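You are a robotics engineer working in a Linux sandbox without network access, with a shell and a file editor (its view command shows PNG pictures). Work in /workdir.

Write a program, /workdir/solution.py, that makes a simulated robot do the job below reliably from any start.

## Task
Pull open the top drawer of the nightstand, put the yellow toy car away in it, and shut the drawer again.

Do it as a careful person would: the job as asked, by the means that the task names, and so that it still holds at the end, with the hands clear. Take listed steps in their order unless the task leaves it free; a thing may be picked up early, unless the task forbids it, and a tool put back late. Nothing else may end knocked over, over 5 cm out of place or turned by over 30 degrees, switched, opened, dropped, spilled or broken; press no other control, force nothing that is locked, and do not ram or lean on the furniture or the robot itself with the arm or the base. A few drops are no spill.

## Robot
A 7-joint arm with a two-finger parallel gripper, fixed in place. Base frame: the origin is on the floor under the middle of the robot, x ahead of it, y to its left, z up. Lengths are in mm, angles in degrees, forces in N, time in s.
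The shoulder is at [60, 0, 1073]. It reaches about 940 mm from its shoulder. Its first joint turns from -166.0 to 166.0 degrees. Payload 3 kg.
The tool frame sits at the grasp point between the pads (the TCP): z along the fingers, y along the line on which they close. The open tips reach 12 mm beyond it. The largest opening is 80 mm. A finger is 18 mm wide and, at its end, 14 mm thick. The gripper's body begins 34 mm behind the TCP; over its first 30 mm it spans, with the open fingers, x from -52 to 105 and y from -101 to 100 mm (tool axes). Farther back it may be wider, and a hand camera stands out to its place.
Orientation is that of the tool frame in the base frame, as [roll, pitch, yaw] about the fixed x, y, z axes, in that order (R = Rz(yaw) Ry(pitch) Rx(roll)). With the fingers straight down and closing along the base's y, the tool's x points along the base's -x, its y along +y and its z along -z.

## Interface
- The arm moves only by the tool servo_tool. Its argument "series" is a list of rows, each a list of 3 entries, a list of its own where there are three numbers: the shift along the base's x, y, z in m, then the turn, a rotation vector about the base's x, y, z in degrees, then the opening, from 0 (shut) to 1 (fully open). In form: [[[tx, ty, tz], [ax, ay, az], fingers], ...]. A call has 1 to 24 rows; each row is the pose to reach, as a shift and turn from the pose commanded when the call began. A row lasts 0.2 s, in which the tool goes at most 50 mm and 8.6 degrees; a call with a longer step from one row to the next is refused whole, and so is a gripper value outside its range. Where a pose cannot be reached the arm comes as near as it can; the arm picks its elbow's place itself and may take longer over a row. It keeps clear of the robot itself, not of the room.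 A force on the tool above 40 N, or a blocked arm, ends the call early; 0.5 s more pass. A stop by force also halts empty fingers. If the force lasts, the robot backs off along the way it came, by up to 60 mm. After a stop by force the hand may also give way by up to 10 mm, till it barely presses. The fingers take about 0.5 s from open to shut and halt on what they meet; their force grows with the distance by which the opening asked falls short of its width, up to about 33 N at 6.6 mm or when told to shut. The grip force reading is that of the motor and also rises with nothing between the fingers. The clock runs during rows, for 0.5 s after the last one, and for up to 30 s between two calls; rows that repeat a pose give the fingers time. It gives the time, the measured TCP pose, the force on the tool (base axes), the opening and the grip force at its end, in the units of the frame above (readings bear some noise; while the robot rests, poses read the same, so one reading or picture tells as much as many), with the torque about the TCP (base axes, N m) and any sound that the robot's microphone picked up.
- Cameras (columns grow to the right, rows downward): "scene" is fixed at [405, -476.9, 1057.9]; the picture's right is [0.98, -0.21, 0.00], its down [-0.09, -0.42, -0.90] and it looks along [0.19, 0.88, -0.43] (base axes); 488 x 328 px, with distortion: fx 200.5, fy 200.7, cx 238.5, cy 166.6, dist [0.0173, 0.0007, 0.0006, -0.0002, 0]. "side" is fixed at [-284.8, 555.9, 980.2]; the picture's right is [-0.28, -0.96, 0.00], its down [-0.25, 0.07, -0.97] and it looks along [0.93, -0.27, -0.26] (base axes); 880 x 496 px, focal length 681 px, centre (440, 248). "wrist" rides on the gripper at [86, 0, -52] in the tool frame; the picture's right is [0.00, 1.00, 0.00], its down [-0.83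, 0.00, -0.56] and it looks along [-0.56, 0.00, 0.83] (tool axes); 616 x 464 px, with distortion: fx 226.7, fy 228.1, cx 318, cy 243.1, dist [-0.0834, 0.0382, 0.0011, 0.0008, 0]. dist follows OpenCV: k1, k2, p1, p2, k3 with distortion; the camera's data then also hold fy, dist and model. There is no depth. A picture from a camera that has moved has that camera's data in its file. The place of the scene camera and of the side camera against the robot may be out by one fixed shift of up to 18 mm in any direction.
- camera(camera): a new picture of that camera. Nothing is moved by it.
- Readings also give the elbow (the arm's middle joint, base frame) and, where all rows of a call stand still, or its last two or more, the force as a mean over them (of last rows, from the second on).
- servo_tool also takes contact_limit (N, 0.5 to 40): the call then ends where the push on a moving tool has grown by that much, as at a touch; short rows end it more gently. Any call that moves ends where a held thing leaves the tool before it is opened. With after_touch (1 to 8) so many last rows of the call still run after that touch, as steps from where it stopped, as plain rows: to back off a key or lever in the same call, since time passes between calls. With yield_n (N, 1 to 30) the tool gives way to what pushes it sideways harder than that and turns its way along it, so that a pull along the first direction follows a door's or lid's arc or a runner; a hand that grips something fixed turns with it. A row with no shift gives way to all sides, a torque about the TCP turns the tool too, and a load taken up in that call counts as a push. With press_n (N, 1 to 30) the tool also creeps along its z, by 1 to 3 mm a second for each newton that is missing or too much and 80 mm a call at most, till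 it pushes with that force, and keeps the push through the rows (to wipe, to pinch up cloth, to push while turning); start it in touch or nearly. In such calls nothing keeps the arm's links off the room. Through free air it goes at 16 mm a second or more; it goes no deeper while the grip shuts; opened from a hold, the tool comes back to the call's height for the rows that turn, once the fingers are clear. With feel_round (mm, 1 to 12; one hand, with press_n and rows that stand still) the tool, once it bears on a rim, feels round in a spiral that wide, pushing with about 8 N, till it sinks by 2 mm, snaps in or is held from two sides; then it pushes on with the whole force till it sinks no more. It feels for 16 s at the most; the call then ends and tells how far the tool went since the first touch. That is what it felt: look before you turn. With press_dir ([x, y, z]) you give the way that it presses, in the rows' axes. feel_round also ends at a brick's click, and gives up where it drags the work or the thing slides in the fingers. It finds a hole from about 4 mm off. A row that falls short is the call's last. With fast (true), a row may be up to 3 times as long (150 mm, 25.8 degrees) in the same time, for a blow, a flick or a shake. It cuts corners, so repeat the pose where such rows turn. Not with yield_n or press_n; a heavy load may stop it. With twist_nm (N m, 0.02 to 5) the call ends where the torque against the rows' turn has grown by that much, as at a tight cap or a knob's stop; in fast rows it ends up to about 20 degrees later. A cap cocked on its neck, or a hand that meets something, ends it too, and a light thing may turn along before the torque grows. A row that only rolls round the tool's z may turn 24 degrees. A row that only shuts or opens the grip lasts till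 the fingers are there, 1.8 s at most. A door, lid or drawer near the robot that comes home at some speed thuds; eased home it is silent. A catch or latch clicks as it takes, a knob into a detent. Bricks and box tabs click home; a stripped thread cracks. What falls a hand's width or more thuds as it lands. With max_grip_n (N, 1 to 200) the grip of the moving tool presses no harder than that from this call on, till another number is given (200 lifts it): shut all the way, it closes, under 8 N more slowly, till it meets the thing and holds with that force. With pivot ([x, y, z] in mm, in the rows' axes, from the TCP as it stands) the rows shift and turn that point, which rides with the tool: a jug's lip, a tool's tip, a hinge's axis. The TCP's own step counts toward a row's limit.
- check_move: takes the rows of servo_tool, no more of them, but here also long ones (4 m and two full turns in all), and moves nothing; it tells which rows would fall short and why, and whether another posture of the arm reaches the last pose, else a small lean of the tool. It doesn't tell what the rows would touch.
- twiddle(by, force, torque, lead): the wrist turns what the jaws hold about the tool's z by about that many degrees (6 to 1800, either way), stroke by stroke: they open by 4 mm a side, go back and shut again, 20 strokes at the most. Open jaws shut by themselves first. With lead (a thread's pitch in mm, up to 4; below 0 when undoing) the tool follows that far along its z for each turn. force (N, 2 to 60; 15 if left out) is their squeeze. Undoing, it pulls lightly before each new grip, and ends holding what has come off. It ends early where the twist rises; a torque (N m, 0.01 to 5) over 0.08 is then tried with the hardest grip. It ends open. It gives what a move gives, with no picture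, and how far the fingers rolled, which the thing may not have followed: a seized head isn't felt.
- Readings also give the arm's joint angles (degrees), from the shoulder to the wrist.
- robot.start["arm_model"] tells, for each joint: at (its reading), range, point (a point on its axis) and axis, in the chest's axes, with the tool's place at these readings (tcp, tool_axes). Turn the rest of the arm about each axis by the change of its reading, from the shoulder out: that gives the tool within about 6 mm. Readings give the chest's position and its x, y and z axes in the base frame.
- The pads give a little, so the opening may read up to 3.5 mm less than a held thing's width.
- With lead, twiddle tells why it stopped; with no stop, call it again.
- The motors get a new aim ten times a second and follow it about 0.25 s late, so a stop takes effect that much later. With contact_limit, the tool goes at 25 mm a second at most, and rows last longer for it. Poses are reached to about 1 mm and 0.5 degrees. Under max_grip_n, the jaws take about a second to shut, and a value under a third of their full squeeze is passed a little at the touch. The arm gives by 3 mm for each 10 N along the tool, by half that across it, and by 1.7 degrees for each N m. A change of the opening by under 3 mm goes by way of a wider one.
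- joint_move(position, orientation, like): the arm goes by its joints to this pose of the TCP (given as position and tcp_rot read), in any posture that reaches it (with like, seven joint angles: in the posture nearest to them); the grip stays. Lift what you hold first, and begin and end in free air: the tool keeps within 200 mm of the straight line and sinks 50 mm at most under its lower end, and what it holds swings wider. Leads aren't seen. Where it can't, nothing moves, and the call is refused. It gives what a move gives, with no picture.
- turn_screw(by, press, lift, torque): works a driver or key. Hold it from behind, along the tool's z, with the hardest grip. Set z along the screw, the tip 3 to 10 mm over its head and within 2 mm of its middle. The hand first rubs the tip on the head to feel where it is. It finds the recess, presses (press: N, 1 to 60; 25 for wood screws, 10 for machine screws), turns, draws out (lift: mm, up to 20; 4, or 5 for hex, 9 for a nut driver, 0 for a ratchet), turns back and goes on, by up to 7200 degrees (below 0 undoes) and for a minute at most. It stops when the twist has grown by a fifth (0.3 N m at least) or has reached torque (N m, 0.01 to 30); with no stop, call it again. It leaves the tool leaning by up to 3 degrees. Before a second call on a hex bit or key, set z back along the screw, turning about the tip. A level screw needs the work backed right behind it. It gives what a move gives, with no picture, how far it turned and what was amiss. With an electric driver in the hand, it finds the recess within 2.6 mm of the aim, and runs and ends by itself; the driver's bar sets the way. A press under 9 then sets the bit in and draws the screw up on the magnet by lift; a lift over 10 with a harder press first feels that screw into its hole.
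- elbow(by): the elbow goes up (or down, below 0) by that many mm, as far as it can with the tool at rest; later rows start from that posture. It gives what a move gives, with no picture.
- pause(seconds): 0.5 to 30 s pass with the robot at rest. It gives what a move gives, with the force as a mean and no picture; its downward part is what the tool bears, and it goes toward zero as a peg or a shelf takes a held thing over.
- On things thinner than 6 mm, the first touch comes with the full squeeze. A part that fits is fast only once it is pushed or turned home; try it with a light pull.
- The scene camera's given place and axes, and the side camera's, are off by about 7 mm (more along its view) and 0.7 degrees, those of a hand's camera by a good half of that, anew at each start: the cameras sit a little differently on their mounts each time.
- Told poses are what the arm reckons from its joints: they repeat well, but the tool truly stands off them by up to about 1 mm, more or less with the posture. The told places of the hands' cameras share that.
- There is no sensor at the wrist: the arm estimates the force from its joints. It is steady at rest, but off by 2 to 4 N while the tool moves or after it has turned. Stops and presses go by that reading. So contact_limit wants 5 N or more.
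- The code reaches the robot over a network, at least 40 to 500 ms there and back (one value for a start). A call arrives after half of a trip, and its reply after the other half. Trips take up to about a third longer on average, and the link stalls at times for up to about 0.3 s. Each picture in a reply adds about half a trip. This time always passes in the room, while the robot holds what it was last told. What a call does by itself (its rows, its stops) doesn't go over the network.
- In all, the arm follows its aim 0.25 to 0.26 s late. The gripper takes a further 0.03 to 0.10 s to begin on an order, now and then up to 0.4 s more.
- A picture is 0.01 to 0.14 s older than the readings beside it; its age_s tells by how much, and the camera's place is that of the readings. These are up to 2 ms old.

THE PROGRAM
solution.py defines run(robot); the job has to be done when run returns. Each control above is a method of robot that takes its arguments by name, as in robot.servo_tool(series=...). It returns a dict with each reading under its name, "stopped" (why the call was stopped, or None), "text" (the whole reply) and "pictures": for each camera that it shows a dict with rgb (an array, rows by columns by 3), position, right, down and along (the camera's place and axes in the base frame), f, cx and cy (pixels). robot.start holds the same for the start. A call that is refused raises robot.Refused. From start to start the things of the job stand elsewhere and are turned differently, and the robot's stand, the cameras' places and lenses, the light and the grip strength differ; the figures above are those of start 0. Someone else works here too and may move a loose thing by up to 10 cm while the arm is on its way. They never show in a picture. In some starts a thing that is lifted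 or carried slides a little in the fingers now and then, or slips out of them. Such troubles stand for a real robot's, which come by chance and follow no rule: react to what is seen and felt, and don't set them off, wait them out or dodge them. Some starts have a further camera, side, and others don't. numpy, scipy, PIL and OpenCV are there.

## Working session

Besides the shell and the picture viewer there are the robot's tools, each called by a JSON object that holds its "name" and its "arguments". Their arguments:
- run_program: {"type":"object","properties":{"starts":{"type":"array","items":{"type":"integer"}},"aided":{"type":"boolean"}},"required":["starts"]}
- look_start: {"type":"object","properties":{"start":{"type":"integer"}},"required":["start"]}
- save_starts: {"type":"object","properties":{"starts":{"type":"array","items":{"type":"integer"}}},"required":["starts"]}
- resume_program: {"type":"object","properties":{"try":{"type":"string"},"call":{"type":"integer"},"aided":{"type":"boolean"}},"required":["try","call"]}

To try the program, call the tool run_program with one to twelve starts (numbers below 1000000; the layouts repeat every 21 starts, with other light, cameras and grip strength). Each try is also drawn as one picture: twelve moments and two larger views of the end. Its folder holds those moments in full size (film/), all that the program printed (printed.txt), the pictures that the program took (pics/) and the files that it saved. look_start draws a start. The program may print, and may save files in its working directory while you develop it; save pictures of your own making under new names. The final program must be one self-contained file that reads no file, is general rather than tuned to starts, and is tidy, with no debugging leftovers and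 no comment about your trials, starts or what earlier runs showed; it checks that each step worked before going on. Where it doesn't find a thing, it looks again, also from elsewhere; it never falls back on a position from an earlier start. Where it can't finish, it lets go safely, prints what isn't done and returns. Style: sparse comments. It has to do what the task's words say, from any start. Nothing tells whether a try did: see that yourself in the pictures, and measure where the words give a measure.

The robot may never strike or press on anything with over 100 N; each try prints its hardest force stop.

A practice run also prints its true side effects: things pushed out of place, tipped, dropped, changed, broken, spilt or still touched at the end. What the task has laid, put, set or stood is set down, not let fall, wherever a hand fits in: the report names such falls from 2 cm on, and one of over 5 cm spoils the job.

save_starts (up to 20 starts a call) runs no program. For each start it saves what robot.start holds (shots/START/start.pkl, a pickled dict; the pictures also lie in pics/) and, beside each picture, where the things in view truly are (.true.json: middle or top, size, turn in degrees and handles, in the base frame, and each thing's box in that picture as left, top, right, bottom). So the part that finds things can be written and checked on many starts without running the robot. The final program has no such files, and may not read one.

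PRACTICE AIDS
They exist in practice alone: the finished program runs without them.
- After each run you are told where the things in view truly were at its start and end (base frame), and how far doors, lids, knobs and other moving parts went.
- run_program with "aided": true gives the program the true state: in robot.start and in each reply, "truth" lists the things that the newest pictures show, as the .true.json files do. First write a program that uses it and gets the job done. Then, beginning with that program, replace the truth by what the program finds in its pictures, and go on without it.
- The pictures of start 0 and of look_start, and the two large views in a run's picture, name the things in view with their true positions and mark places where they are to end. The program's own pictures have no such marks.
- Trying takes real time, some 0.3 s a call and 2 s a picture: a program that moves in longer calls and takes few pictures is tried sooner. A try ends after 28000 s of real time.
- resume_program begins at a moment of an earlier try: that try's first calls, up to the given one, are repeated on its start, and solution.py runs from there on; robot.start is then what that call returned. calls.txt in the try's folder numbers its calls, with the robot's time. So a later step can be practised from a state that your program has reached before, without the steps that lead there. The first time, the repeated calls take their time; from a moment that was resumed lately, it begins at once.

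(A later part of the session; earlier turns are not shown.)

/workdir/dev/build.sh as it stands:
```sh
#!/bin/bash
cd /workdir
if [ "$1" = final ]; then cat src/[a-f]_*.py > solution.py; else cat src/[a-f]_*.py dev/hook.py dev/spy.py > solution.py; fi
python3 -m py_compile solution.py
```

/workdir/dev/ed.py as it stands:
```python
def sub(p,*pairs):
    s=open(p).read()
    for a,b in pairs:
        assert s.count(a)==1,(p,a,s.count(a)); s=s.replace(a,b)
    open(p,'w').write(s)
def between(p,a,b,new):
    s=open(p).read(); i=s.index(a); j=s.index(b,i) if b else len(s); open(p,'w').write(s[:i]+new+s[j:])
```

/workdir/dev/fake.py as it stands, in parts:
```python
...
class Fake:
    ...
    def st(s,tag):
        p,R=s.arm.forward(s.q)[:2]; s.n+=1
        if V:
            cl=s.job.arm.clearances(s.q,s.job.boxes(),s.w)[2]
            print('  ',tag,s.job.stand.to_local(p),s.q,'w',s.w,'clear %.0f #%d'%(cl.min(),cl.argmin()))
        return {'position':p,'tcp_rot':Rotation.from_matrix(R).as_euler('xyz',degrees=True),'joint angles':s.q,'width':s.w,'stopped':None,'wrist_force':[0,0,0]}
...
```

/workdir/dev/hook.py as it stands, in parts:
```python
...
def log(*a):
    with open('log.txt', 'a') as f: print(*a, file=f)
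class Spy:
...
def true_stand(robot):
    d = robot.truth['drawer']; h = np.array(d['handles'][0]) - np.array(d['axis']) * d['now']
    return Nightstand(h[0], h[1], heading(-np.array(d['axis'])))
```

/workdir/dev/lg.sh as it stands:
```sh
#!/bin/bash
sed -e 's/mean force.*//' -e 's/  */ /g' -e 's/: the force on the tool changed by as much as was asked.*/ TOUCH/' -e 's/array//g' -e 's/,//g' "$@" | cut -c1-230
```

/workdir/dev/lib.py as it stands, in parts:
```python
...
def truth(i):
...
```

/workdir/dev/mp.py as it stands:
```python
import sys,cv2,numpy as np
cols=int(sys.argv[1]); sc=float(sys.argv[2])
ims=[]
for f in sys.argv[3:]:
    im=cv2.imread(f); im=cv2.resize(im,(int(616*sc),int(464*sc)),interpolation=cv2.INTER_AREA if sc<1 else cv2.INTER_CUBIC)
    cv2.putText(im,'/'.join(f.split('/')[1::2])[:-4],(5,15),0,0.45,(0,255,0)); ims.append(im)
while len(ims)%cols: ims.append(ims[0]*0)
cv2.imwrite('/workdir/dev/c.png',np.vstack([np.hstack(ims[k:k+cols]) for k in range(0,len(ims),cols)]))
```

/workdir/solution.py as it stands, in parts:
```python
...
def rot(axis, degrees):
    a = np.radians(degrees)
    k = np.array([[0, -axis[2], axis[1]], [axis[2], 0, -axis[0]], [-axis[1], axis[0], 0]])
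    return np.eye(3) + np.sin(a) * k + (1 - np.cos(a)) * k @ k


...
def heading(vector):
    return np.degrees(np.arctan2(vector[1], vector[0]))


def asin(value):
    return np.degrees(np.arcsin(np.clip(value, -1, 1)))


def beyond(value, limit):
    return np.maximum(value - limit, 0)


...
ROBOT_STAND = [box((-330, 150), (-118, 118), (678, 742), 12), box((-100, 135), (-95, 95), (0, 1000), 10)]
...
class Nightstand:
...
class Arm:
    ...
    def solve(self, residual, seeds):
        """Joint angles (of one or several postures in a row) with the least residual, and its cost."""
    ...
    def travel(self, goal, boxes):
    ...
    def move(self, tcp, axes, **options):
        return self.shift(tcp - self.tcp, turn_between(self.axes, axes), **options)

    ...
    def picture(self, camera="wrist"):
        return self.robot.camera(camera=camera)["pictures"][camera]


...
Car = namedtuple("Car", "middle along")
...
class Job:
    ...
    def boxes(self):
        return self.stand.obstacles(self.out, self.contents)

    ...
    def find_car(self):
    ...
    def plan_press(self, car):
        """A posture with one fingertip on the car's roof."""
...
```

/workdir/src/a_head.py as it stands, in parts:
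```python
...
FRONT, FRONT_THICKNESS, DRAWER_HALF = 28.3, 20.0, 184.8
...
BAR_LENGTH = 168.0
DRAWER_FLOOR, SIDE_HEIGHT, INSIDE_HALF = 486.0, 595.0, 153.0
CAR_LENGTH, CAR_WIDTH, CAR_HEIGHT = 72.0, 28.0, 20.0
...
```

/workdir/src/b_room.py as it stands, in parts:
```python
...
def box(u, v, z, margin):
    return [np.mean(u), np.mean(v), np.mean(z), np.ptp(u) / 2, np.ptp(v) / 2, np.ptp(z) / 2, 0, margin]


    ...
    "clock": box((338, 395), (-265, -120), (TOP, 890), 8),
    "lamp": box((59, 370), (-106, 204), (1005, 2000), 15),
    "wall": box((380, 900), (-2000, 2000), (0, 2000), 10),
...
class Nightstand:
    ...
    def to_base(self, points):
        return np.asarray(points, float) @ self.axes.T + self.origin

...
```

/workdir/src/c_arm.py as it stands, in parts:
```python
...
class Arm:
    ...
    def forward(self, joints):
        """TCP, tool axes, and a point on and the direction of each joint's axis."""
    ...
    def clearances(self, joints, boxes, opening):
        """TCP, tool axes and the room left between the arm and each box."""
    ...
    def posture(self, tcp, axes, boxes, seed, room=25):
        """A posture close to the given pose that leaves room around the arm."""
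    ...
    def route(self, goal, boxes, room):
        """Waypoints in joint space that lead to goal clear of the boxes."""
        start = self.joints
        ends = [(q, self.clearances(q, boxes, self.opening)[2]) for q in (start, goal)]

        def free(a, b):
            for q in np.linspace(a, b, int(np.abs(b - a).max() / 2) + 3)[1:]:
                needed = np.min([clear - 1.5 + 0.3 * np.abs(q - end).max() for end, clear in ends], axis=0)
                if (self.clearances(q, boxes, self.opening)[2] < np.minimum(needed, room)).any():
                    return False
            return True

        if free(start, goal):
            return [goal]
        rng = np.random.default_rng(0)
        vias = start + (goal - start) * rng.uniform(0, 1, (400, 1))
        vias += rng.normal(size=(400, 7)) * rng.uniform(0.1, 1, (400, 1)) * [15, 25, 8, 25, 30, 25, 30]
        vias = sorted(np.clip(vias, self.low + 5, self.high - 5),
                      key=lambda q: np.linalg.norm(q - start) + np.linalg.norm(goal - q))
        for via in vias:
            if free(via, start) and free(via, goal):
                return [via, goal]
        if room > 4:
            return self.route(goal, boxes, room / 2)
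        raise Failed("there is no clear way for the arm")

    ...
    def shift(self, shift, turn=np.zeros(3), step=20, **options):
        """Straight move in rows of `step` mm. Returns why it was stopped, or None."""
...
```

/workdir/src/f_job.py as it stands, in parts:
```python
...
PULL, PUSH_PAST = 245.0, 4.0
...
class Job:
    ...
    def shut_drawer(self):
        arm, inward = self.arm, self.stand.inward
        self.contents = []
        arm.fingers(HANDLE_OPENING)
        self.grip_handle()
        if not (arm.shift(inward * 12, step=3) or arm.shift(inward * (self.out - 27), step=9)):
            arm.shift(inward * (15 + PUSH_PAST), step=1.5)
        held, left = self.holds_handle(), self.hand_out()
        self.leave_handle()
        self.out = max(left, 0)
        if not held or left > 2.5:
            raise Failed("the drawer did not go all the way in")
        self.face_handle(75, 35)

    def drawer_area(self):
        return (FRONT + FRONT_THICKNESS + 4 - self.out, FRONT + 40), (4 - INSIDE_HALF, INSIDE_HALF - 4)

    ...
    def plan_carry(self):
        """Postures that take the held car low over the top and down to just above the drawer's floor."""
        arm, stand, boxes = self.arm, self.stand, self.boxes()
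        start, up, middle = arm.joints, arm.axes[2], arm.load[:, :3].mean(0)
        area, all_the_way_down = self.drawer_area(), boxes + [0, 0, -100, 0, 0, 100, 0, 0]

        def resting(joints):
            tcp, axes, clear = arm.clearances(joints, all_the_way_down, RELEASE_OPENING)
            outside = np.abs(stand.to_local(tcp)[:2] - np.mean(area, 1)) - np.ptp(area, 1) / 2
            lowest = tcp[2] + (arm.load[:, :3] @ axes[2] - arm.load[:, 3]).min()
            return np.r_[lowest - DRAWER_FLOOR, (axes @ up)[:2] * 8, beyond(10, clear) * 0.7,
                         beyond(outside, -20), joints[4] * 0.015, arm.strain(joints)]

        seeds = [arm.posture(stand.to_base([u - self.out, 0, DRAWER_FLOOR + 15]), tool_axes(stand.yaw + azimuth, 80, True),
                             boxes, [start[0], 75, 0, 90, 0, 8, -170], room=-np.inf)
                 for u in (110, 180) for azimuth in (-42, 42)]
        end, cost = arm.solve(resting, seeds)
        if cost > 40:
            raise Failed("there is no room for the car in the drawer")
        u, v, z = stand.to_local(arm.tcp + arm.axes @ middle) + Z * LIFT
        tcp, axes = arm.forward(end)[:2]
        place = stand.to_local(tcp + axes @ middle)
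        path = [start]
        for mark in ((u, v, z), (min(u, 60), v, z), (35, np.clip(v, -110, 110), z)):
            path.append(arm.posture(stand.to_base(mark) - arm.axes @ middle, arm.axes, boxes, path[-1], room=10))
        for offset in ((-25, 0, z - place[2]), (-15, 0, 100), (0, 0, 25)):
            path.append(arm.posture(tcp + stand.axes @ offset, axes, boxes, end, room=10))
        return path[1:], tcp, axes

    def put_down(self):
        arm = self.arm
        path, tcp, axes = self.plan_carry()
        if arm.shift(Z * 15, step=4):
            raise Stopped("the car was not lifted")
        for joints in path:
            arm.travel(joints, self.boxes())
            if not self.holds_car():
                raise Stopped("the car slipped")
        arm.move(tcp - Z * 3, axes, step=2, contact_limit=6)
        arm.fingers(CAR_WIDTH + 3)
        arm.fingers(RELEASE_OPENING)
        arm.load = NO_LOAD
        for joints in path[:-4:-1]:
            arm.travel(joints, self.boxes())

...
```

View /workdir/dev/c.png

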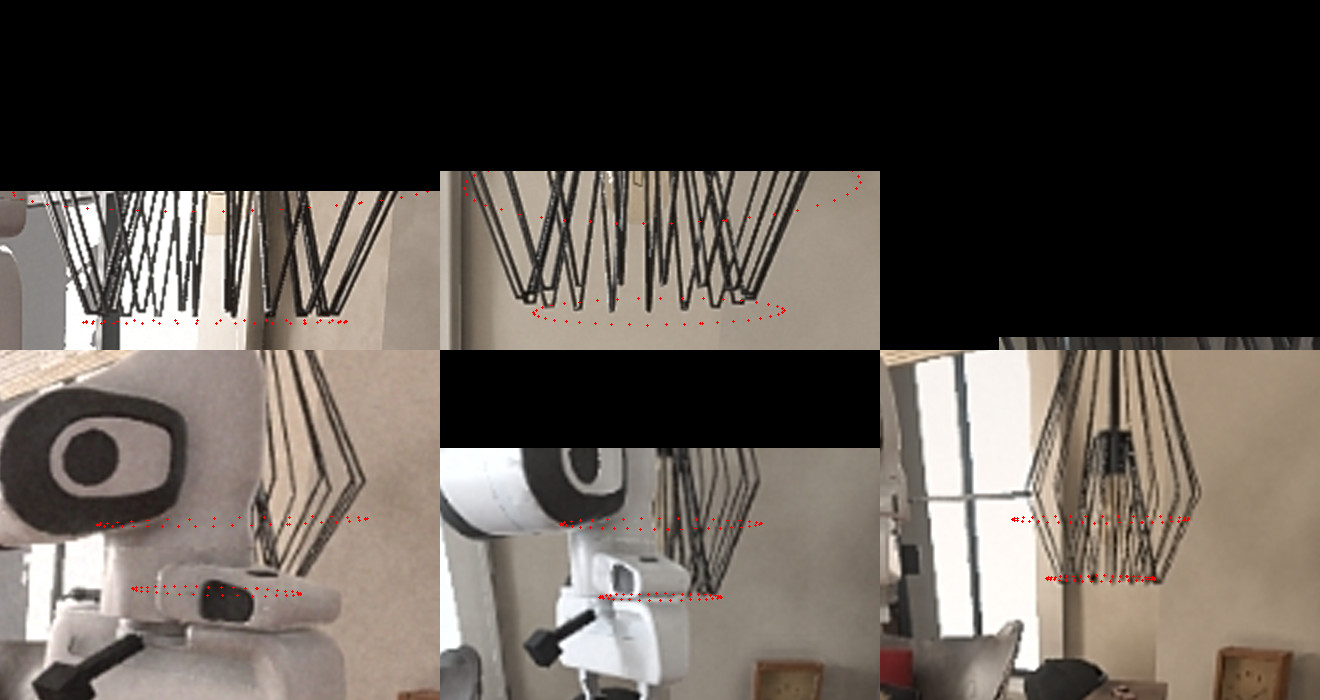

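```bash
cd /workdir; python3 - <<'E'
import sys; sys.path.insert(0,'dev')
from ed import *
sub('src/b_room.py',('box((59, 370), (-106, 204), (1005, 2000), 15)','box((204, 224), (39, 59), (1135, 2000), 170)'))
sub('src/a_head.py',('DRAWER_FLOOR, SIDE_HEIGHT, INSIDE_HALF = 486.0, 595.0, 153.0','DRAWER_FLOOR, SIDE_HEIGHT, INSIDE_HALF, INSIDE_BACK = 486.0, 595.0, 153.0, 340.0'))
between('src/c_arm.py','        vias += rng','        for via in vias:','''        spread = np.minimum([15, 25, 8, 25, 30, 25, 30], 2 + 0.3 * np.abs(goal - start).max())
        vias += rng.normal(size=(400, 7)) * rng.uniform(0.1, 1, (400, 1)) * spread

        def detour(via):
            tcp = self.forward(via)[0]
            return sum(np.linalg.norm(via - q) + 0.3 * np.linalg.norm(tcp - at) for q, (at, _, _) in ends)

        vias = sorted(np.clip(vias, self.low + 2, self.high - 2), key=detour)
''')
sub('src/c_arm.py',('ends = [(q, self.clearances(q, boxes, self.opening)[2]) for','ends = [(q, self.clearances(q, boxes, self.opening)) for'),
('for end, clear in ends]','for end, (_, _, clear) in ends]'),
('''        vias = sorted(np.clip(vias, self.low + 2, self.high - 2), key=detour)
        for via in vias:''','''        for via in sorted(np.clip(vias, self.low + 2, self.high - 2), key=detour):'''))
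between('src/f_job.py','        path = [start]','    def put_down','''        corners = np.array([(u, v, z), (min(u, 60), v, z), (38, np.clip(v, -110, 110), z),
                            (place[0] - 25, place[1], z)])
        marks = [corners[0]]
        for corner in corners[1:]:
            marks.extend(np.linspace(marks[-1], corner, round(np.linalg.norm(corner - marks[-1]) / 50) + 1)[1:])
        path = [start]
        for mark in marks:
            path.append(arm.posture(stand.to_base(mark) - arm.axes @ middle, arm.axes, boxes, path[-1], room=10))
        for offset in ((-25, 0, z - place[2]), (-15, 0, 100), (0, 0, 25)):
            path.append(arm.posture(tcp + stand.axes @ offset, axes, boxes, end, room=10))
        return path[1:], tcp, axes

''')
sub('src/f_job.py',('''        if not (arm.shift(inward * 12, step=3) or arm.shift(inward * (self.out - 27), step=9)):
            arm.shift(inward * (15 + PUSH_PAST), step=1.5)
''','''        for length, step in ((12, 3), (self.out - 27, 9.5), (12, 2), (3 + PUSH_PAST, 0.4)):
            if arm.shift(inward * length, step=step):
                break
'''),
('- self.out, FRONT + 40)','- self.out, INSIDE_BACK - 4 - self.out)'))
E
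dev/build.sh; export OMP_NUM_THREADS=1; (python3 dev/fake.py 0 1 2 3 4 5 6 7 8 9 10 > /tmp/a.txt 2>&1 &  python3 dev/fake.py 11 12 13 14 15 16 17 18 19 20 > /tmp/b.txt 2>&1; wait); cat /tmp/a.txt /tmp/b.txt | sed -e 's/  */ /g' -e 's/ q \[[^]]*\]//g'; python3 dev/fake.py -v 6 | grep "w 26"
```

```text
0 drag>[ 62. -221.] cl 17#2 | grasp pitch 67 c 0.9 | place [-63. 28. 509.] az 44 tilt 13 calls 64 20s
1 grasp pitch 68 c 0.7 | place [-64. 47. 508.] az 44 tilt 11 calls 59 14s
2 grasp pitch 69 c 0.6 | place [-63. 27. 508.] az 44 tilt 11 calls 60 10s
3 grasp pitch 57 c 1.7 | place [-62. 46. 514.] az 44 tilt 21 calls 57 10s
4 grasp pitch 57 c 1.8 | place [-63. 62. 514.] az 43 tilt 19 calls 63 16s
5 grasp pitch 75 c 0.5 | place [-64. -13. 505.] az -44 tilt 5 calls 58 14s
6 grasp pitch 58 c 1.6 | place [-64. -50. 512.] az -43 tilt 18 calls 59 11s
7 drag>[ 97. -237.] cl 15#2 | grasp pitch 78 c 0.5 | place [-65. -14. 504.] az -44 tilt 2 calls 61 19s
8 grasp pitch 76 c 0.5 | place [-64. -15. 504.] az -44 tilt 4 calls 59 14s
9 drag>[ 96. -217.] cl 5#2 | grasp pitch 67 c 0.8 | place [-64. -17. 508.] az -44 tilt 11 calls 68 13s
10 grasp pitch 76 c 0.5 | place [-65. 20. 505.] az 44 tilt 4 calls 58 11s
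11 drag>[ 75. -233.] cl 14#2 | grasp pitch 78 c 0.5 | place [-65. -15. 504.] az -44 tilt 3 calls 60 19s
12 drag>[ 76. -230.] cl 10#2 | drag>[ 57. -189.] cl 7#3 | grasp pitch 76 c 0.5 | place [-65. -9. 504.] az -44 tilt 4 calls 68 23s
13 grasp pitch 59 c 1.5 | place [-62. 43. 513.] az -44 tilt 18 calls 62 22s
14 drag>[ 62. -207.] cl 13#2 | grasp pitch 76 c 0.8 | place [-64. -15. 505.] az -44 tilt 5 calls 60 21s
15 grasp pitch 72 c 0.5 | place [-65. 43. 507.] az 43 tilt 7 calls 56 9s
16 grasp pitch 64 c 1.1 | place [-64. -21. 510.] az -44 tilt 14 calls 60 10s
17 drag>[ 152. -233.] cl 12#2 | grasp pitch 67 c 1.3 | place [-64. 9. 510.] az -44 tilt 12 calls 65 30s
18 grasp pitch 68 c 1.3 | place [-63. -46. 510.] az -43 tilt 10 calls 57 12s
19 grasp pitch 60 c 1.4 | place [-62. 41. 511.] az -44 tilt 16 calls 56 24s
20 grasp pitch 64 c 1.0 | place [-63. 45. 510.] az 41 tilt 13 calls 62 12s
   servo [  60. -248.  707.] [ 15.  84.  -5.  42.  41.  32. 116.] w 26 clear 2 #0
   servo [  60. -248.  722.] [ 15.  81.  -4.  46.  42.  32. 116.] w 26 clear 14 #0
   joint [  59. -248.  737.] [ 15.  78.  -5.  50.  45.  31. 112.] w 26 clear 29 #0
   joint [  52. -202.  737.] [ 17.  69.  -1.  66.  45.  24. 111.] w 26 clear 17 #2
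   joint [  40. -158.  737.] [ 20.  63.   1.  77.  50.  17. 107.] w 26 clear 10 #2
   joint [  21. -117.  737.] [ 23.  58.   1.  87.  57.  12. 103.] w 26 clear 9 #2
   joint [ -6. -90. 737.] [23. 54.  3. 94. 70. 10. 89.] w 26 clear 23 #2
   joint [-48. -70. 737.] [ 25.  49.   2. 102.  87.  10.  74.] w 26 clear 42 #0
   joint [-91. -50. 737.] [ 26.  44.   0. 109. 103.  11.  59.] w 26 clear 76 #0
   joint [-86. -69. 744.] [ 27.  44.  -1. 111.  64.  11.  -9.] w 26 clear 86 #2
   joint [-81. -67. 745.] [ 27.  43.  -3. 113.  25.  10. -77.] w 26 clear 89 #2
   joint [-89. -50. 737.] [  27.   43.   -5.  115.  -14.   10. -144.] w 26 clear 50 #2
   joint [-79. -50. 612.] [  29.   63.   -6.  101.  -10.    4. -145.] w 26 clear 21 #0
   joint [-64. -50. 537.] [  29.   77.   -6.   86.   -9.    5. -145.] w 26 clear 15 #13
   servo [-64. -50. 509.] [  29.   82.   -6.   81.   -9.    6. -144.] w 26 clear 9 #13
```

{"name": "run_program", "arguments": {"starts": [42,45,46,49,51,59], "aided": true}}

```text
start 42: the program crashed; ended at 165 s after 74 calls; force stops 0; side effects: none; picture: runs/009_start42/film.png
truly, at the start (base frame, mm): top nightstand drawer middle [668.0, 628.0, 523.0], slid to -0.0 (shut 0.0, open 250.0); toy car middle [814.0, 414.0, 703.0], turned -114.0 degrees
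truly, at the end (base frame, mm): top nightstand drawer middle [496.0, 456.0, 523.0], slid to 243.8 (shut 0.0, open 250.0); toy car middle [492.0, 480.0, 498.0], turned -93.0 degrees; top nightstand drawer top [520.0, 480.0, 486.0], turned -45.0 degrees; front wheel middle [491.0, 459.0, 492.0], turned to 163.3 degrees (shut 0.0, open 360.0); rear wheel middle [494.0, 501.0, 492.0], turned to 99.5 degrees (shut 0.0, open 360.0); wristwatch middle [556.0, 529.0, 491.0], turned -45.0 degrees
truly, parts that move: top nightstand drawer slides from 0 (shut) to 250 (open) mm: -0 at the start, -0 to 243.8 on the way, 243.8 at the end; front wheel turns from 0 (shut) to 360 (open) degrees: -0 at the start, -0 to -0 on the way, -0 at the end; front wheel turns from 0 (shut) to 360 (open) degrees: 0 at the start, 0 to 0 on the way, 0 at the end; rear wheel turns from 0 (shut) to 360 (open) degrees: -0 at the start, -0 to -0 on the way, -0 at the end; rear wheel turns from 0 (shut) to 360 (open) degrees: 0 at the start, 0 to 0 on the way, 0 at the end; front wheel turns from 0 (shut) to 360 (open) degrees: 0 at the start, 0 to 0 on the way, 0 at the end; rear wheel turns from 0 (shut) to 360 (open) degrees: 0 at the start, 0 to 0 on the way, 0 at the end; middle nightstand drawer slides from 0 (shut) to 250 (open) mm: 0 at the start, 0 to 0 on the way, 0 at the end
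Traceback (most recent call last):
  File "solution.py", line 899, in run
    try: _run(Spy(robot))
         ~~~~^^^^^^^^^^^^
  File "solution.py", line 847, in run
    job.shut_drawer()
    ~~~~~~~~~~~~~~~^^
  File "solution.py", line 639, in shut_drawer
    self.grip_handle()
    ~~~~~~~~~~~~~~~~^^
  File "solution.py", line 600, in grip_handle
    tcp, axes = self.face_handle(self.out, 35)
                ~~~~~~~~~~~~~~~~^^^^^^^^^^^^^^
  File "solution.py", line 594, in face_handle
    arm.travel(arm.posture(tcp - axes[:, 2] * back, axes, self.boxes(), seed, room=8), self.boxes())
    ~~~~~~~~~~^^^^^^^^^^^^^^^^^^^^^^^^^^^^^^^^^^^^^^^^^^^^^^^^^^^^^^^^^^^^^^^^^^^^^^^^^^^^^^^^^^^^^^
  File "solution.py", line 273, in travel
    self.state = self.robot.joint_move(
                 ~~~~~~~~~~~~~~~~~~~~~^
  File "solution.py", line 863, in call
    try: r = getattr(s.r, name)(**kw)
             ~~~~~~~~~~~~~~~~~~^^^^^^
Refused: it found no way there; nothing moved

start 45: the program ran to its end; ended at 174 s after 85 calls; force stops 0; side effects: none; picture: runs/009_start45/film.png
truly, at the start (base frame, mm): top nightstand drawer middle [668.0, 699.0, 523.0], slid to -0.0 (shut 0.0, open 250.0); toy car middle [795.0, 456.0, 703.0], turned -149.0 degrees
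truly, at the end (base frame, mm): top nightstand drawer middle [668.0, 699.0, 523.0], slid to 0.0 (shut 0.0, open 250.0); toy car middle [651.0, 740.0, 498.0], turned -93.0 degrees; front wheel middle [650.0, 719.0, 492.0], turned to 142.2 degrees (shut 0.0, open 360.0); front wheel middle [671.0, 596.0, 742.0], turned to 0.0 degrees (shut 0.0, open 360.0); toy car middle [691.0, 590.0, 747.0], turned 163.0 degrees; rear wheel middle [711.0, 584.0, 742.0], turned to 0.0 degrees (shut 0.0, open 360.0); rear wheel middle [652.0, 761.0, 492.0], turned to -73.7 degrees (shut 0.0, open 360.0); big book middle [715.0, 699.0, 713.0], turned -20.0 degrees; middle nightstand drawer middle [668.0, 699.0, 337.0], slid to 0.0 (shut 0.0, open 250.0); front wheel middle [679.0, 647.0, 821.0], turned to -0.0 degrees (shut 0.0, open 360.0); toy car middle [677.0, 668.0, 826.0], turned -83.0 degrees; rear wheel middle [674.0, 689.0, 821.0], turned to -0.0 degrees (shut 0.0, open 360.0); wooden box middle [705.0, 730.0, 768.0], turned -20.0 degrees; wooden lid middle [705.0, 730.0, 806.0], turned -20.0 degrees; baseball cap middle [560.0, 835.0, 799.0], turned -110.0 degrees
truly, parts that move: top nightstand drawer slides from 0 (shut) to 250 (open) mm: -0 at the start, -0 to 242.3 on the way, 0 at the end; front wheel turns from 0 (shut) to 360 (open) degrees: -0 at the start, -0 to -0 on the way, -0 at the end; front wheel turns from 0 (shut) to 360 (open) degrees: 0 at the start, 0 to 0 on the way, 0 at the end; rear wheel turns from 0 (shut) to 360 (open) degrees: -0 at the start, -0 to -0 on the way, -0 at the end; rear wheel turns from 0 (shut) to 360 (open) degrees: 0 at the start, 0 to 0 on the way, 0 at the end; front wheel turns from 0 (shut) to 360 (open) degrees: 0 at the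 start, 0 to 0 on the way, -0 at the end; rear wheel turns from 0 (shut) to 360 (open) degrees: 0 at the start, 0 to 0 on the way, 0 at the end; middle nightstand drawer slides from 0 (shut) to 250 (open) mm: 0 at the start, 0 to 0 on the way, 0 at the end

start 46: the program ran to its end; ended at 70 s after 30 calls; force stops 0; side effects: none; picture: runs/009_start46/film.png
truly, at the start (base frame, mm): top nightstand drawer middle [867.0, 71.0, 523.0], slid to -0.0 (shut 0.0, open 250.0); toy car middle [872.0, -177.0, 703.0], turned 24.0 degrees
truly, at the end (base frame, mm): top nightstand drawer middle [622.0, 71.0, 523.0], slid to 244.3 (shut 0.0, open 250.0); toy car middle [963.0, -137.0, 703.0], turned 24.0 degrees; top nightstand drawer top [657.0, 71.0, 486.0], turned -90.0 degrees; rear wheel middle [816.0, -40.0, 742.0], turned to 0.0 degrees (shut 0.0, open 360.0); rear wheel middle [943.0, -146.0, 697.0], turned to 935.7 degrees (shut 0.0, open 360.0); toy car middle [806.0, -22.0, 747.0], turned 118.0 degrees; front wheel middle [796.0, -3.0, 742.0], turned to 0.0 degrees (shut 0.0, open 360.0); front wheel middle [982.0, -129.0, 697.0], turned to 939.2 degrees (shut 0.0, open 360.0); front wheel middle [838.0, 27.0, 821.0], turned to -0.0 degrees (shut 0.0, open 360.0); toy car middle [851.0, 43.0, 826.0], turned -128.0 degrees; big book middle [899.0, 38.0, 713.0], turned -65.0 degrees; wooden box middle [914.0, 68.0, 768.0], turned -65.0 degrees; wooden lid middle [914.0, 68.0, 806.0], turned -65.0 degrees; wooden clock middle [1066.0, -122.0, 791.0], turned -90.0 degrees; watch strap middle [717.0, -33.0, 487.0], turned to 0.0 degrees (shut 0.0, open 80.0); watch strap middle [717.0, -7.0, 487.0], turned to 0.0 degrees (shut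 0.0, open 80.0)
truly, parts that move: top nightstand drawer slides from 0 (shut) to 250 (open) mm: -0 at the start, -0 to 244.3 on the way, 244.3 at the end; front wheel turns from 0 (shut) to 360 (open) degrees: -0 at the start, -0 to -0 on the way, -0 at the end; rear wheel turns from 0 (shut) to 360 (open) degrees: -0 at the start, -0 to -0 on the way, 0 at the end; front wheel turns from 0 (shut) to 360 (open) degrees: 0 at the start, 0 to 0 on the way, 0 at the end; rear wheel turns from 0 (shut) to 360 (open) degrees: 0 at the start, 0 to 0 on the way, 0 at the end; rear wheel turns from 0 (shut) to 360 (open) degrees: 0 at the start, 0 to 0 on the way, 0 at the end; middle nightstand drawer slides from 0 (shut) to 250 (open) mm: 0 at the start, 0 to 0 on the way, 0 at the end; bottom nightstand drawer slides from 0 (shut) to 250 (open) mm: -0 at the start, -0 to -0 on the way, -0 at the end
FAILED the car is out of reach

start 49: the program ran to its end; ended at 221 s after 99 calls; force stops 0; side effects: none; picture: runs/009_start49/film.png
truly, at the start (base frame, mm): top nightstand drawer middle [867.0, -29.0, 523.0], slid to -0.0 (shut 0.0, open 250.0); toy car middle [863.0, -272.0, 703.0], turned -107.0 degrees; front wheel middle [796.0, -103.0, 742.0], turned to 0.0 degrees (shut 0.0, open 360.0); front wheel middle [838.0, -73.0, 821.0], turned to -0.0 degrees (shut 0.0, open 360.0); toy car middle [806.0, -122.0, 747.0], turned 118.0 degrees; toy car middle [851.0, -57.0, 826.0], turned -128.0 degrees; rear wheel middle [816.0, -140.0, 742.0], turned to 0.0 degrees (shut 0.0, open 360.0); rear wheel middle [864.0, -40.0, 821.0], turned to -0.0 degrees (shut 0.0, open 360.0); wooden lid middle [914.0, -32.0, 806.0], turned -65.0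 degrees; wooden box middle [914.0, -32.0, 768.0], turned -65.0 degrees; big book middle [899.0, -62.0, 713.0], turned -65.0 degrees; rear wheel middle [869.0, -252.0, 697.0], turned to 0.0 degrees (shut 0.0, open 360.0); baseball cap middle [886.0, 144.0, 799.0], turned -155.0 degrees; front wheel middle [857.0, -292.0, 697.0], turned to 0.0 degrees (shut 0.0, open 360.0)
truly, at the end (base frame, mm): top nightstand drawer middle [867.0, -29.0, 523.0], slid to 0.1 (shut 0.0, open 250.0); toy car middle [885.0, -40.0, 498.0], turned 134.0 degrees; front wheel middle [871.0, -25.0, 492.0], turned to 100.0 degrees (shut 0.0, open 360.0); front wheel middle [796.0, -103.0, 742.0], turned to 0.0 degrees (shut 0.0, open 360.0); toy car middle [806.0, -122.0, 747.0], turned 118.0 degrees; rear wheel middle [900.0, -56.0, 492.0], turned to 62.6 degrees (shut 0.0, open 360.0); rear wheel middle [816.0, -140.0, 742.0], turned to 0.0 degrees (shut 0.0, open 360.0); middle nightstand drawer middle [867.0, -29.0, 337.0], slid to 0.0 (shut 0.0, open 250.0); big book middle [899.0, -62.0, 713.0], turned -65.0 degrees; front wheel middle [838.0, -73.0, 821.0], turned to -0.0 degrees (shut 0.0, open 360.0); toy car middle [851.0, -57.0, 826.0], turned -128.0 degrees; wooden box middle [914.0, -32.0, 768.0], turned -65.0 degrees; wooden lid middle [914.0, -32.0, 806.0], turned -65.0 degrees; baseball cap middle [886.0, 144.0, 799.0], turned -155.0 degrees
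truly, parts that move: top nightstand drawer slides from 0 (shut) to 250 (open) mm: -0 at the start, -0 to 244.3 on the way, 0.1 at the end; front wheel turns from 0 (shut) to 360 (open) degrees: 0 at the start, 0 to 0 on the way, 0 at the end; front wheel turns from 0 (shut) to 360 (open) degrees: -0 at the start, -0 to -0 on the way, -0 at the end; rear wheel turns from 0 (shut) to 360 (open) degrees: 0 at the start, 0 to 0 on the way, 0 at the end; rear wheel turns from 0 (shut) to 360 (open) degrees: -0 at the start, -0 to -0 on the way, -0 at the end; rear wheel turns from 0 (shut) to 360 (open) degrees: 0 at the start, -1.4 to 0 on the way, -1.4 at the end; front wheel turns from 0 (shut) to 360 (open) degrees: 0 at the start, -1.5 to 0 on the way, -1.5 at the end; rear wheel turns from 0 (shut) to 360 (open) degrees: -0 at the start, -0 to 61.5 on the way, 61.5 at the end

start 51: the program ran to its end; ended at 166 s after 84 calls; force stops 0; side effects: none; picture: runs/009_start51/film.png
truly, at the start (base frame, mm): top nightstand drawer middle [775.0, 239.0, 523.0], slid to -0.0 (shut 0.0, open 250.0); toy car middle [933.0, 72.0, 703.0], turned 57.0 degrees; baseball cap middle [666.0, 375.0, 799.0], turned -110.0 degrees
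truly, at the end (base frame, mm): top nightstand drawer middle [775.0, 239.0, 523.0], slid to -0.0 (shut 0.0, open 250.0); toy car middle [810.0, 239.0, 498.0], turned 2.0 degrees; rear wheel middle [789.0, 238.0, 492.0], turned to -588.1 degrees (shut 0.0, open 360.0); front wheel middle [777.0, 137.0, 742.0], turned to 0.0 degrees (shut 0.0, open 360.0); toy car middle [797.0, 131.0, 747.0], turned 163.0 degrees; rear wheel middle [817.0, 125.0, 742.0], turned to 0.0 degrees (shut 0.0, open 360.0); front wheel middle [831.0, 239.0, 492.0], turned to -451.9 degrees (shut 0.0, open 360.0); middle nightstand drawer middle [775.0, 239.0, 337.0], slid to 0.0 (shut 0.0, open 250.0); big book middle [821.0, 239.0, 713.0], turned -20.0 degrees; front wheel middle [786.0, 187.0, 821.0], turned to -0.0 degrees (shut 0.0, open 360.0); toy car middle [783.0, 208.0, 826.0], turned -83.0 degrees; wooden box middle [811.0, 270.0, 768.0], turned -20.0 degrees; rear wheel middle [780.0, 229.0, 821.0], turned to -0.0 degrees (shut 0.0, open 360.0); wooden lid middle [811.0, 270.0, 806.0], turned -20.0 degrees; baseball cap middle [666.0, 375.0, 799.0], turned -110.0 degrees
truly, parts that move: top nightstand drawer slides from 0 (shut) to 250 (open) mm: -0 at the start, -0 to 243.3 on the way, -0 at the end; front wheel turns from 0 (shut) to 360 (open) degrees: -0 at the start, -0 to -0 on the way, -0 at the end; rear wheel turns from 0 (shut) to 360 (open) degrees: -0 at the start, -0 to -0 on the way, -0 at the end; front wheel turns from 0 (shut) to 360 (open) degrees: 0 at the start, 0 to 0 on the way, 0 at the end; rear wheel turns from 0 (shut) to 360 (open) degrees: 0 at the start, 0 to 0 on the way, 0 at the end; rear wheel turns from 0 (shut) to 360 (open) degrees: 0 at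 the start, 0 to 0 on the way, 0 at the end; front wheel turns from 0 (shut) to 360 (open) degrees: 0 at the start, 0 to 0 on the way, 0 at the end; middle nightstand drawer slides from 0 (shut) to 250 (open) mm: 0 at the start, 0 to 0 on the way, 0 at the end

start 59: the program ran to its end; ended at 194 s after 99 calls; force stops 0; side effects: none; picture: runs/009_start59/film.png
truly, at the start (base frame, mm): top nightstand drawer middle [867.0, 71.0, 523.0], slid to -0.0 (shut 0.0, open 250.0); toy car middle [917.0, -174.0, 703.0], turned -119.0 degrees; front wheel middle [796.0, -3.0, 742.0], turned to 0.0 degrees (shut 0.0, open 360.0); toy car middle [806.0, -22.0, 747.0], turned 118.0 degrees; rear wheel middle [816.0, -40.0, 742.0], turned to 0.0 degrees (shut 0.0, open 360.0); front wheel middle [838.0, 27.0, 821.0], turned to -0.0 degrees (shut 0.0, open 360.0); toy car middle [851.0, 43.0, 826.0], turned -128.0 degrees; rear wheel middle [864.0, 60.0, 821.0], turned to -0.0 degrees (shut 0.0, open 360.0)
truly, at the end (base frame, mm): top nightstand drawer middle [867.0, 71.0, 523.0], slid to -0.0 (shut 0.0, open 250.0); front wheel middle [796.0, -3.0, 742.0], turned to 0.0 degrees (shut 0.0, open 360.0); toy car middle [806.0, -22.0, 747.0], turned 118.0 degrees; rear wheel middle [816.0, -40.0, 742.0], turned to 0.0 degrees (shut 0.0, open 360.0); middle nightstand drawer middle [867.0, 71.0, 337.0], slid to 0.0 (shut 0.0, open 250.0); big book middle [899.0, 38.0, 713.0], turned -65.0 degrees; front wheel middle [838.0, 27.0, 821.0], turned to -0.0 degrees (shut 0.0, open 360.0); toy car middle [851.0, 43.0, 826.0], turned -128.0 degrees; wooden box middle [914.0, 68.0, 768.0], turned -65.0 degrees; wooden lid middle [914.0,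 68.0, 806.0], turned -65.0 degrees; baseball cap middle [886.0, 244.0, 799.0], turned -155.0 degrees
truly, parts that move: top nightstand drawer slides from 0 (shut) to 250 (open) mm: -0 at the start, -0 to 244.4 on the way, -0 at the end; front wheel turns from 0 (shut) to 360 (open) degrees: 0 at the start, 0 to 0 on the way, 0 at the end; rear wheel turns from 0 (shut) to 360 (open) degrees: 0 at the start, 0 to 0 on the way, 0 at the end; front wheel turns from 0 (shut) to 360 (open) degrees: -0 at the start, -0 to -0 on the way, -0 at the end; rear wheel turns from 0 (shut) to 360 (open) degrees: -0 at the start, -0 to -0 on the way, -0 at the end; rear wheel turns from 0 (shut) to 360 (open) degrees: -0 at the start, -0 to 161.7 on the way, 0 at the end; front wheel turns from 0 (shut) to 360 (open) degrees: 0 at the start, -3.7 to 0 on the way, -3.7 at the end; middle nightstand drawer slides from 0 (shut) to 250 (open) mm: 0 at the start, 0 to 0 on the way, 0 at the end
```

```bash
cd /workdir; for d in runs/009*; do echo == $d; dev/lg.sh $d/log.txt | grep -E "heard|stopped|FAILED|REFUSED|short|leave_handle|car_in_drawer|None$" | cut -c1-170; done
```

```text
== runs/009_start42
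servo 48.0 [368.1 334.8 544.3] [ 72 82 -6 118 -144 96 -75] F [2.6 1.2 0.2] w 40.3 0.2 out of reach approached as far as the arm can: row 2 (row 2: the arm would meet the 
## leave_handle 245.90922337035778
servo 78.9 [808.9 372.9 725.3] [ 28 83 1 39 -21 43 -129] F [-1.4 1.7 -0.4] w 79.9 0.0 stopped in row 13 TOUCH
servo 143.1 [492.1 489.6 518.1] [ 30 84 17 77 -41 14 -198] F [-2.3 0.7 1.4] w 26.6 32.0 stopped in row 11 TOUCH
## car_in_drawer (([-66.5 19.  496. ]) -139 'err along/across' ([-1.9 1.5]) -1)
REFUSED joint_move it found no way there; nothing moved
== runs/009_start45
## leave_handle 244.16641538153172
joint 84.2 [700.8 502.2 737.0] [ 41 69 -5 73 -6 5 -164] F [0.6 -0.1 2.6] w 0.0 18.8 stopped: the held thing left the tool; the commanded pose is now the measured one
## car_in_drawer None
## car_in_drawer (([-61.9 46.2 496. ]) -138 'err along/across' ([-3.7 -0.6]) 1)
## leave_handle 2.275168493484226
== runs/009_start46
## leave_handle 243.91927960998532
FAILED the car is out of reach
== runs/009_start49
## leave_handle 244.92633773009624
servo 77.4 [827.3 -293.0 725.8] [ -19 77 0 49 -21 40 -123] F [-0.2 -1.1 0.1] w 80.1 0.0 stopped in row 11 TOUCH
servo 100.0 [818.4 -288.6 725.9] [ -18 74 -2 54 -19 40 -118] F [0.0 -0.3 1.4] w 80.1 0.1 stopped in row 12 TOUCH
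servo 130.6 [808.7 -230.2 725.3] [-16 68 -4 66 31 37 105] F [0.7 0.5 0.7] w 80.1 0.0 stopped in row 12 TOUCH
## car_in_drawer (([-59.3 -15.3 496. ]) 134 'err along/across' ([-5.7 -2.3]) 0)
## leave_handle 0.42690386953951465
== runs/009_start51
## leave_handle 243.49962598190015
servo 75.2 [917.4 32.2 725.0] [ 3 85 0 39 -25 30 -136] F [0.9 0.4 0.6] w 80.0 0.1 stopped in row 14 TOUCH
## car_in_drawer (([-58.9 -22.7 496. ]) -223 'err along/across' ([-0.3 0.3]) 0)
servo 161.8 [664.5 125.2 541.1] [-21 88 19 85 114 62 88] F [-5.4 -10.0 3.7] w 10.2 33.1 heard: thud
## leave_handle -0.020289347361129355
== runs/009_start59
## leave_handle 245.70774296700245
servo 68.8 [886.2 -203.6 725.5] [ -12 84 0 40 -28 34 -127] F [-1.0 1.4 2.2] w 80.0 0.1 stopped in row 10 TOUCH
servo 89.9 [874.4 -198.0 724.9] [ -13 83 2 40 -22 41 -129] F [-0.5 0.5 -2.2] w 80.0 0.0 stopped in row 14 TOUCH
servo 110.1 [847.1 -185.8 724.9] [ -11 73 0 56 -22 38 -117] F [0.3 -0.8 -0.1] w 80.0 0.1 stopped in row 14 TOUCH
servo 158.1 [642.3 83.2 509.2] [ -9 79 11 91 -42 4 -190] F [1.5 1.0 -0.9] w 26.8 23.1 stopped in row 13 TOUCH
## car_in_drawer (([-62.5 13.4 496. ]) -137 'err along/across' ([-2.2 1.7]) -1)
## leave_handle 2.1076844060366318
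```

```bash
cd /workdir; grep -E "out of reach" runs/009_start42/log.txt | cut -c100-; dev/lg.sh runs/009_start42/log.txt | tail -5; echo; dev/lg.sh runs/009_start46/log.txt | tail -16; echo; dev/lg.sh runs/009_start49/log.txt | grep -E "^shot|plan_s|car_on|plan_g" | tail -n +5 | cut -c1-100| head -40
```

```text
out of reach, approached as far as the arm can: row 2 (row 2: the arm would meet the robot's body; short by 20.0 mm and 0.0 degrees)
servo 154.4 [444.2 404.9 779.8] [ 50 34 -4 137 -5 -19 -173] F [-1.3 1.4 -1.4] w 39.6 0.0 
joint 159.6 [378.7 382.6 804.0] [ 53 25 -8 148 -20 -20 -126] F [0.0 -0.2 -1.2] w 39.6 0.0 
joint 161.7 [280.8 247.6 632.3] [ 54 44 -4 139 -65 22 -110] F [0.1 1.4 0.1] w 39.6 0.1 
joint 164.0 [363.0 185.0 580.0] [ 59 62 -3 130 -108 62 -96] F [-1.6 0.3 1.5] w 39.6 0.2 
REFUSED joint_move it found no way there; nothing moved

joint 54.1 [310.3 118.4 650.4] [ 33 40 -2 146 -61 30 -50] F [-7.9 -0.1 -3.1] w 40.3 0.0 
joint 56.6 [398.8 248.6 789.4] [ 38 19 -8 157 -27 -10 -122] F [-7.3 1.7 -3.0] w 40.3 0.0 
joint 58.7 [554.1 70.9 780.1] [ 16 30 -5 148 6 -25 -174] F [-7.0 -0.7 -1.7] w 40.3 0.0 
shot 5 wrist [872.0 -177.0 703.0] 24.0 0 244.3
joint 60.6 [740.9 -130.7 866.0] [ -12 35 0 116 -10 -4 -171] F [-6.6 -2.3 -2.3] w 40.3 0.1 
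shot 6 wrist [872.0 -177.0 703.0] 24.0 0 244.3
## car_on_top (([ 162.4 -250.  701. ]) -152 'err along/across' ([-0.4 0. ]) 4)
## plan_grasp (([-15. 76. 4. 57. 43. 24. 103.]) 1.9)
## plan_press (([ -9. 79. -0. 42. -23. 61. -79.]) ([ 826.7 -173.3 724.5]))
servo 65.6 [740.9 -130.7 866.1] [ -12 35 0 116 -10 -5 -171] F [-5.7 -2.3 -2.3] w 79.9 0.0 
joint 68.1 [807.6 -173.4 802.9] [ -12 56 0 75 -17 42 -114] F [-5.5 0.8 -2.6] w 79.9 0.1 
joint 69.7 [829.1 -154.2 762.4] [ -7 72 0 49 -22 61 -78] F [-8.7 -0.8 -2.5] w 79.9 0.0 
shot 7 wrist [963.0 -137.0 703.0] 24.0 0 244.3
## car_on_top (([ 251.8 -210.8 701. ]) -155 'err along/across' ([-2.2 0.5]) 1)
## plan_grasp (([ -22. 97. 34. 31. -8. 18. -207.]) 11.7)
FAILED the car is out of reach

shot 5 wrist [863.0 -272.0 703.0] -107.0 0 244.3
shot 6 wrist [863.0 -272.0 703.0] -107.0 0 244.3
## car_on_top (([ 159.8 -243.6 701. ]) 72 'err along/across' ([-0.7 2.4]) -1)
## plan_grasp (([-31. 92. 26. 32. 15. 39. 88.]) 8.8)
shot 7 wrist [863.0 -272.0 703.0] -107.0 0 244.3
## car_on_top (([ 159.6 -241.4 701. ]) 73 'err along/across' ([-2.8 1.5]) 0)
## plan_grasp (([-29. 91. 22. 32. 18. 40. 87.]) 8.7)
shot 8 wrist [863.0 -272.0 703.0] -107.0 0 244.3
## car_on_top (([ 159.6 -241.4 701. ]) 73 'err along/across' ([-2.8 1.5]) 0)
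## plan_slide [-59.7 6.2 0. ]
shot 9 wrist [855.0 -270.0 703.0] -106.0 0 244.3
## car_on_top (([ 152.1 -239.6 701. ]) 71 'err along/across' ([-2.7 2.1]) -3)
## plan_grasp (([-29. 90. 20. 32. 16. 43. 88.]) 7.1)
shot 10 wrist [855.0 -270.0 703.0] -106.0 0 244.3
## car_on_top (([ 151.9 -239.6 701. ]) 74 'err along/across' ([-2.6 1.9]) 0)
## plan_grasp (([-15. 88. -5. 32. -9. 44. -94.]) 6.0)
shot 11 wrist [855.0 -270.0 703.0] -106.0 0 244.3
## car_on_top (([ 151.9 -239.6 701. ]) 74 'err along/across' ([-2.7 1.9]) 0)
## plan_slide [-59.9 3.1 0. ]
shot 12 wrist [828.0 -269.0 703.0] -103.0 0 244.3
## car_on_top (([ 123.7 -238.7 701. ]) 76 'err along/across' ([-2.3 0.9]) -1)
## plan_grasp (([-15. 85. -6. 35. -7. 53. -91.]) 2.7)
shot 13 wrist [828.0 -269.0 703.0] -103.0 0 244.3
## car_on_top (([ 125.5 -240.  701. ]) 77 'err along/across' ([-1.3 2.9]) 0)
## plan_grasp (([-15. 85. -6. 34. -8. 52. -92.]) 2.8)
shot 14 wrist [828.0 -269.0 703.0] -103.0 0 244.3
## car_on_top (([ 125.6 -240.  701. ]) 77 'err along/across' ([-1.4 3. ]) 0)
## plan_slide [-59.3 9.3 0. ]
shot 15 wrist [769.0 -259.0 703.0] -102.0 0 244.3
## car_on_top (([ 66.4 -230.7 701. ]) 78 'err along/across' ([-0.6 3. ]) 0)
## plan_grasp (([-23. 73. 0. 55. 17. 56. 69.]) 0.0)
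shot 16 wrist [769.0 -259.0 703.0] -102.0 0 244.3
## car_on_top (([ 65.5 -229.  701. ]) 78 'err along/across' ([-2.1 1.8]) 0)
## plan_grasp (([-23. 72. 0. 56. 17. 55. 69.]) 0.0)
shot 17 wrist [769.0 -259.0 703.0] -102.0 0 244.3
## car_on_top (([ 65.5 -229.  701. ]) 78 'err along/across' ([-2.1 1.7]) 0)
shot 18 wrist [641.0 -41.0 498.0] 134.0 0 244.3
```

```bash
cd /workdir; cat runs/009_start46/printed.txt | head; tail -5 runs/009_start46/calls.txt | cut -c1-200; python3 dev/mp.py 3 0.8 $(ls runs/009_start46/pics/*wrist.png | tail -2) $(ls runs/009_start49/pics/*wrist.png | sed -n '9p')
```

```text
FAILED the car is out of reach
26 60.8 s camera
27 65.6 s servo_tool
28 68.1 s joint_move
29 69.7 s joint_move
30 69.8 s camera
```

View /workdir/dev/c.png

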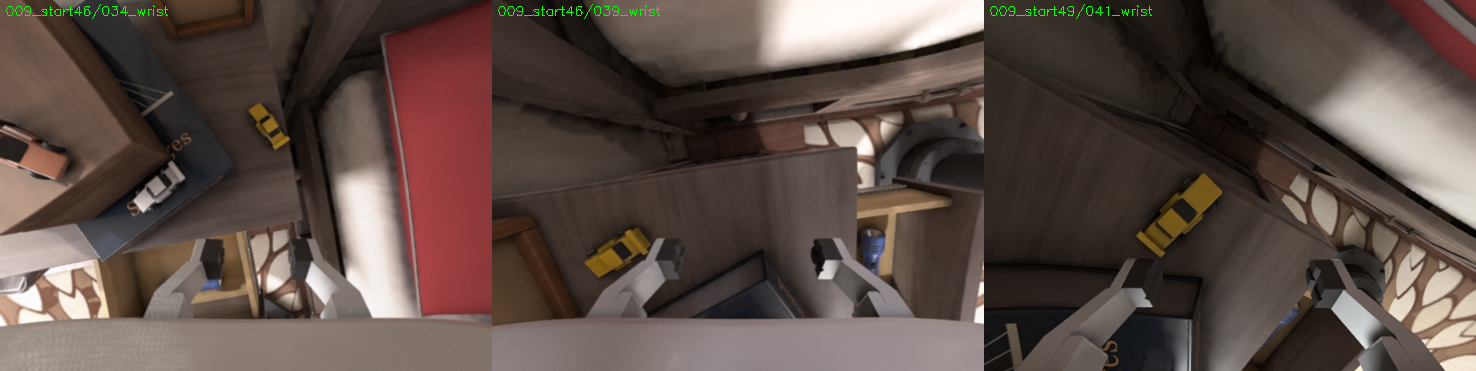

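```bash
cd /workdir; cat > dev/reach.py <<'E'
import sys; sys.path.insert(0,'dev')
from fake import *
for i,(u,v) in ((4,(220,-225)),(0,(150,-240)),(9,(190,-222)),(14,(140,-225))):
    h,yaw,c=lib.truth(i); r=Fake(i); j=Job(r); a=j.arm; j.stand=st=Nightstand(h[0],h[1],np.degrees(yaw)); j.out=245; B=j.boxes()
    P=st.to_base([u,v,0]); az=heading(P-a.shoulder); A=rot(Z,az)
    for z in (709,699):
      for w,side in ((80,-1),(80,1),(0,1)):
        def res(q):
            p,R,cl=a.clearances(q,B,w); tip=(p+R@[-6,side*(w/2+7),9]-Z*3-a.shoulder*[1,1,0])@A
            return np.r_[(tip[0]-1000)*.05,tip[1],tip[2]-z,beyond(1,cl)*3,beyond(30,q[3])]
        q,c=a.solve(res,[[az,80,0,40,0,32,k] for k in (-180,-130,100)]); R=a.forward(q)[1]
        print(i,z,w,side,'r %.0f'%(res(q)[0]/.05+1000),q,'roll %.0f pitch %.0f'%(asin(R[2,1]),-asin(R[2,2])))
E
OMP_NUM_THREADS=1 python3 dev/reach.py
cat > dev/e6.py <<'E'
def run(robot):
    robot=Spy(robot); j=Job(robot); a=j.arm; j.stand=true_stand(robot)
    a.travel(np.array([heading(j.stand.origin-a.shoulder), -18, 0, 140, 0, 48, 0], float), np.array(ROBOT_STAND))
    j.find_car(); home=np.array(robot.truth['car']['centre'])
    for pre in (0.8,1.5,2.5):
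      for way in (-1,1):
        t=robot.truth['car']; car=Car(np.array([*t['centre'][:2],701.]),rot(Z,t['yaw'])@X)
        q=j.plan_press(car); p,R=a.forward(q)[:2]
        a.travel(a.posture(p+Z*30,R,j.boxes(),q,room=8),j.boxes())
        a.move(p+Z*6,R,step=5); a.move(p-Z*6,R,step=1,contact_limit=5); log('== preload',pre,way)
        a.shift(-Z*pre); d=(home+[-50*(way<0),5*(way<0),0]-t['centre'])*[1,1,0]
        a.shift(d,step=3); a.picture(); a.shift(Z*8,step=2); a.shift(Z*25); a.picture()
E
cat src/[a-f]_*.py dev/hook.py dev/e6.py > solution.py
```

```text
4 709 80 -1 r 895 [ -10.   96.   -7.   30.   10.   13. -141.] roll -26 pitch 49
4 709 80 1 r 857 [  -9.   85.    4.   43.   -1.   12. -149.] roll -22 pitch 50
4 709 0 1 r 873 [ -11.   90.    3.   37.    5.   15. -179.] roll -8 pitch 51
4 699 80 -1 r 894 [ -10.   96.  -10.   30.   -7.   15. -124.] roll -20 pitch 50
4 699 80 1 r 862 [ -13.   91.   13.   38.    5.    4. -148.] roll -38 pitch 41
4 699 0 1 r 869 [ -11.   91.    5.   37.    6.   12. -178.] roll -11 pitch 50
0 709 80 -1 r 900 [  32.   95.  -12.   30.   -4.   17. -118.] roll -23 pitch 50
0 709 80 1 r 871 [ 27.  82.   7.  42.   9.  41. 103.] roll 10 pitch 70
0 709 0 1 r 878 [  30.   96.   -0.   30.   -4.    7. -161.] roll -10 pitch 43
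0 699 80 -1 r 892 [  32.   92.  -10.   36.  -10.   16. -119.] roll -20 pitch 52
0 699 80 1 r 876 [ 24.  85.  12.  42.  23.  35. 104.] roll 4 pitch 57
0 699 0 1 r 874 [ 26.  91.  13.  37.  20.  15. 102.] roll 21 pitch 48
9 709 80 -1 r 864 [   5.   81.   -2.   44.   -3.   34. -137.] roll -10 pitch 70
9 709 80 1 r 849 [   0.   84.   16.   40.   14.   29. -173.] roll -30 pitch 55
9 709 0 1 r 856 [   4.   86.    5.   37.   13.   30. -168.] roll -20 pitch 60
9 699 80 -1 r 848 [   5.   80.   -2.   45.   -6.   40. -139.] roll -4 pitch 75
9 699 80 1 r 847 [   2.   84.   11.   40.   16.   29. -172.] roll -27 pitch 56
9 699 0 1 r 847 [   2.   84.    8.   42.   10.   30. -167.] roll -20 pitch 62
14 709 80 -1 r 886 [ -64.   87.   -8.   42.  -11.   16. -134.] roll -11 pitch 53
14 709 80 1 r 888 [-70.  85.  10.  42.  48.  32.  78.] roll 10 pitch 45
14 709 0 1 r 873 [-64.  86.   3.  42.  21.  17.  90.] roll 30 pitch 53
14 699 80 -1 r 864 [-64.  97.  -1.  30.  18.  -1. 118.] roll 35 pitch 35
14 699 80 1 r 881 [-70.  86.  11.  40.  38.  35.  92.] roll 4 pitch 49
14 699 0 1 r 867 [-66.  87.   7.  42.  28.  17.  96.] roll 22 pitch 51
```

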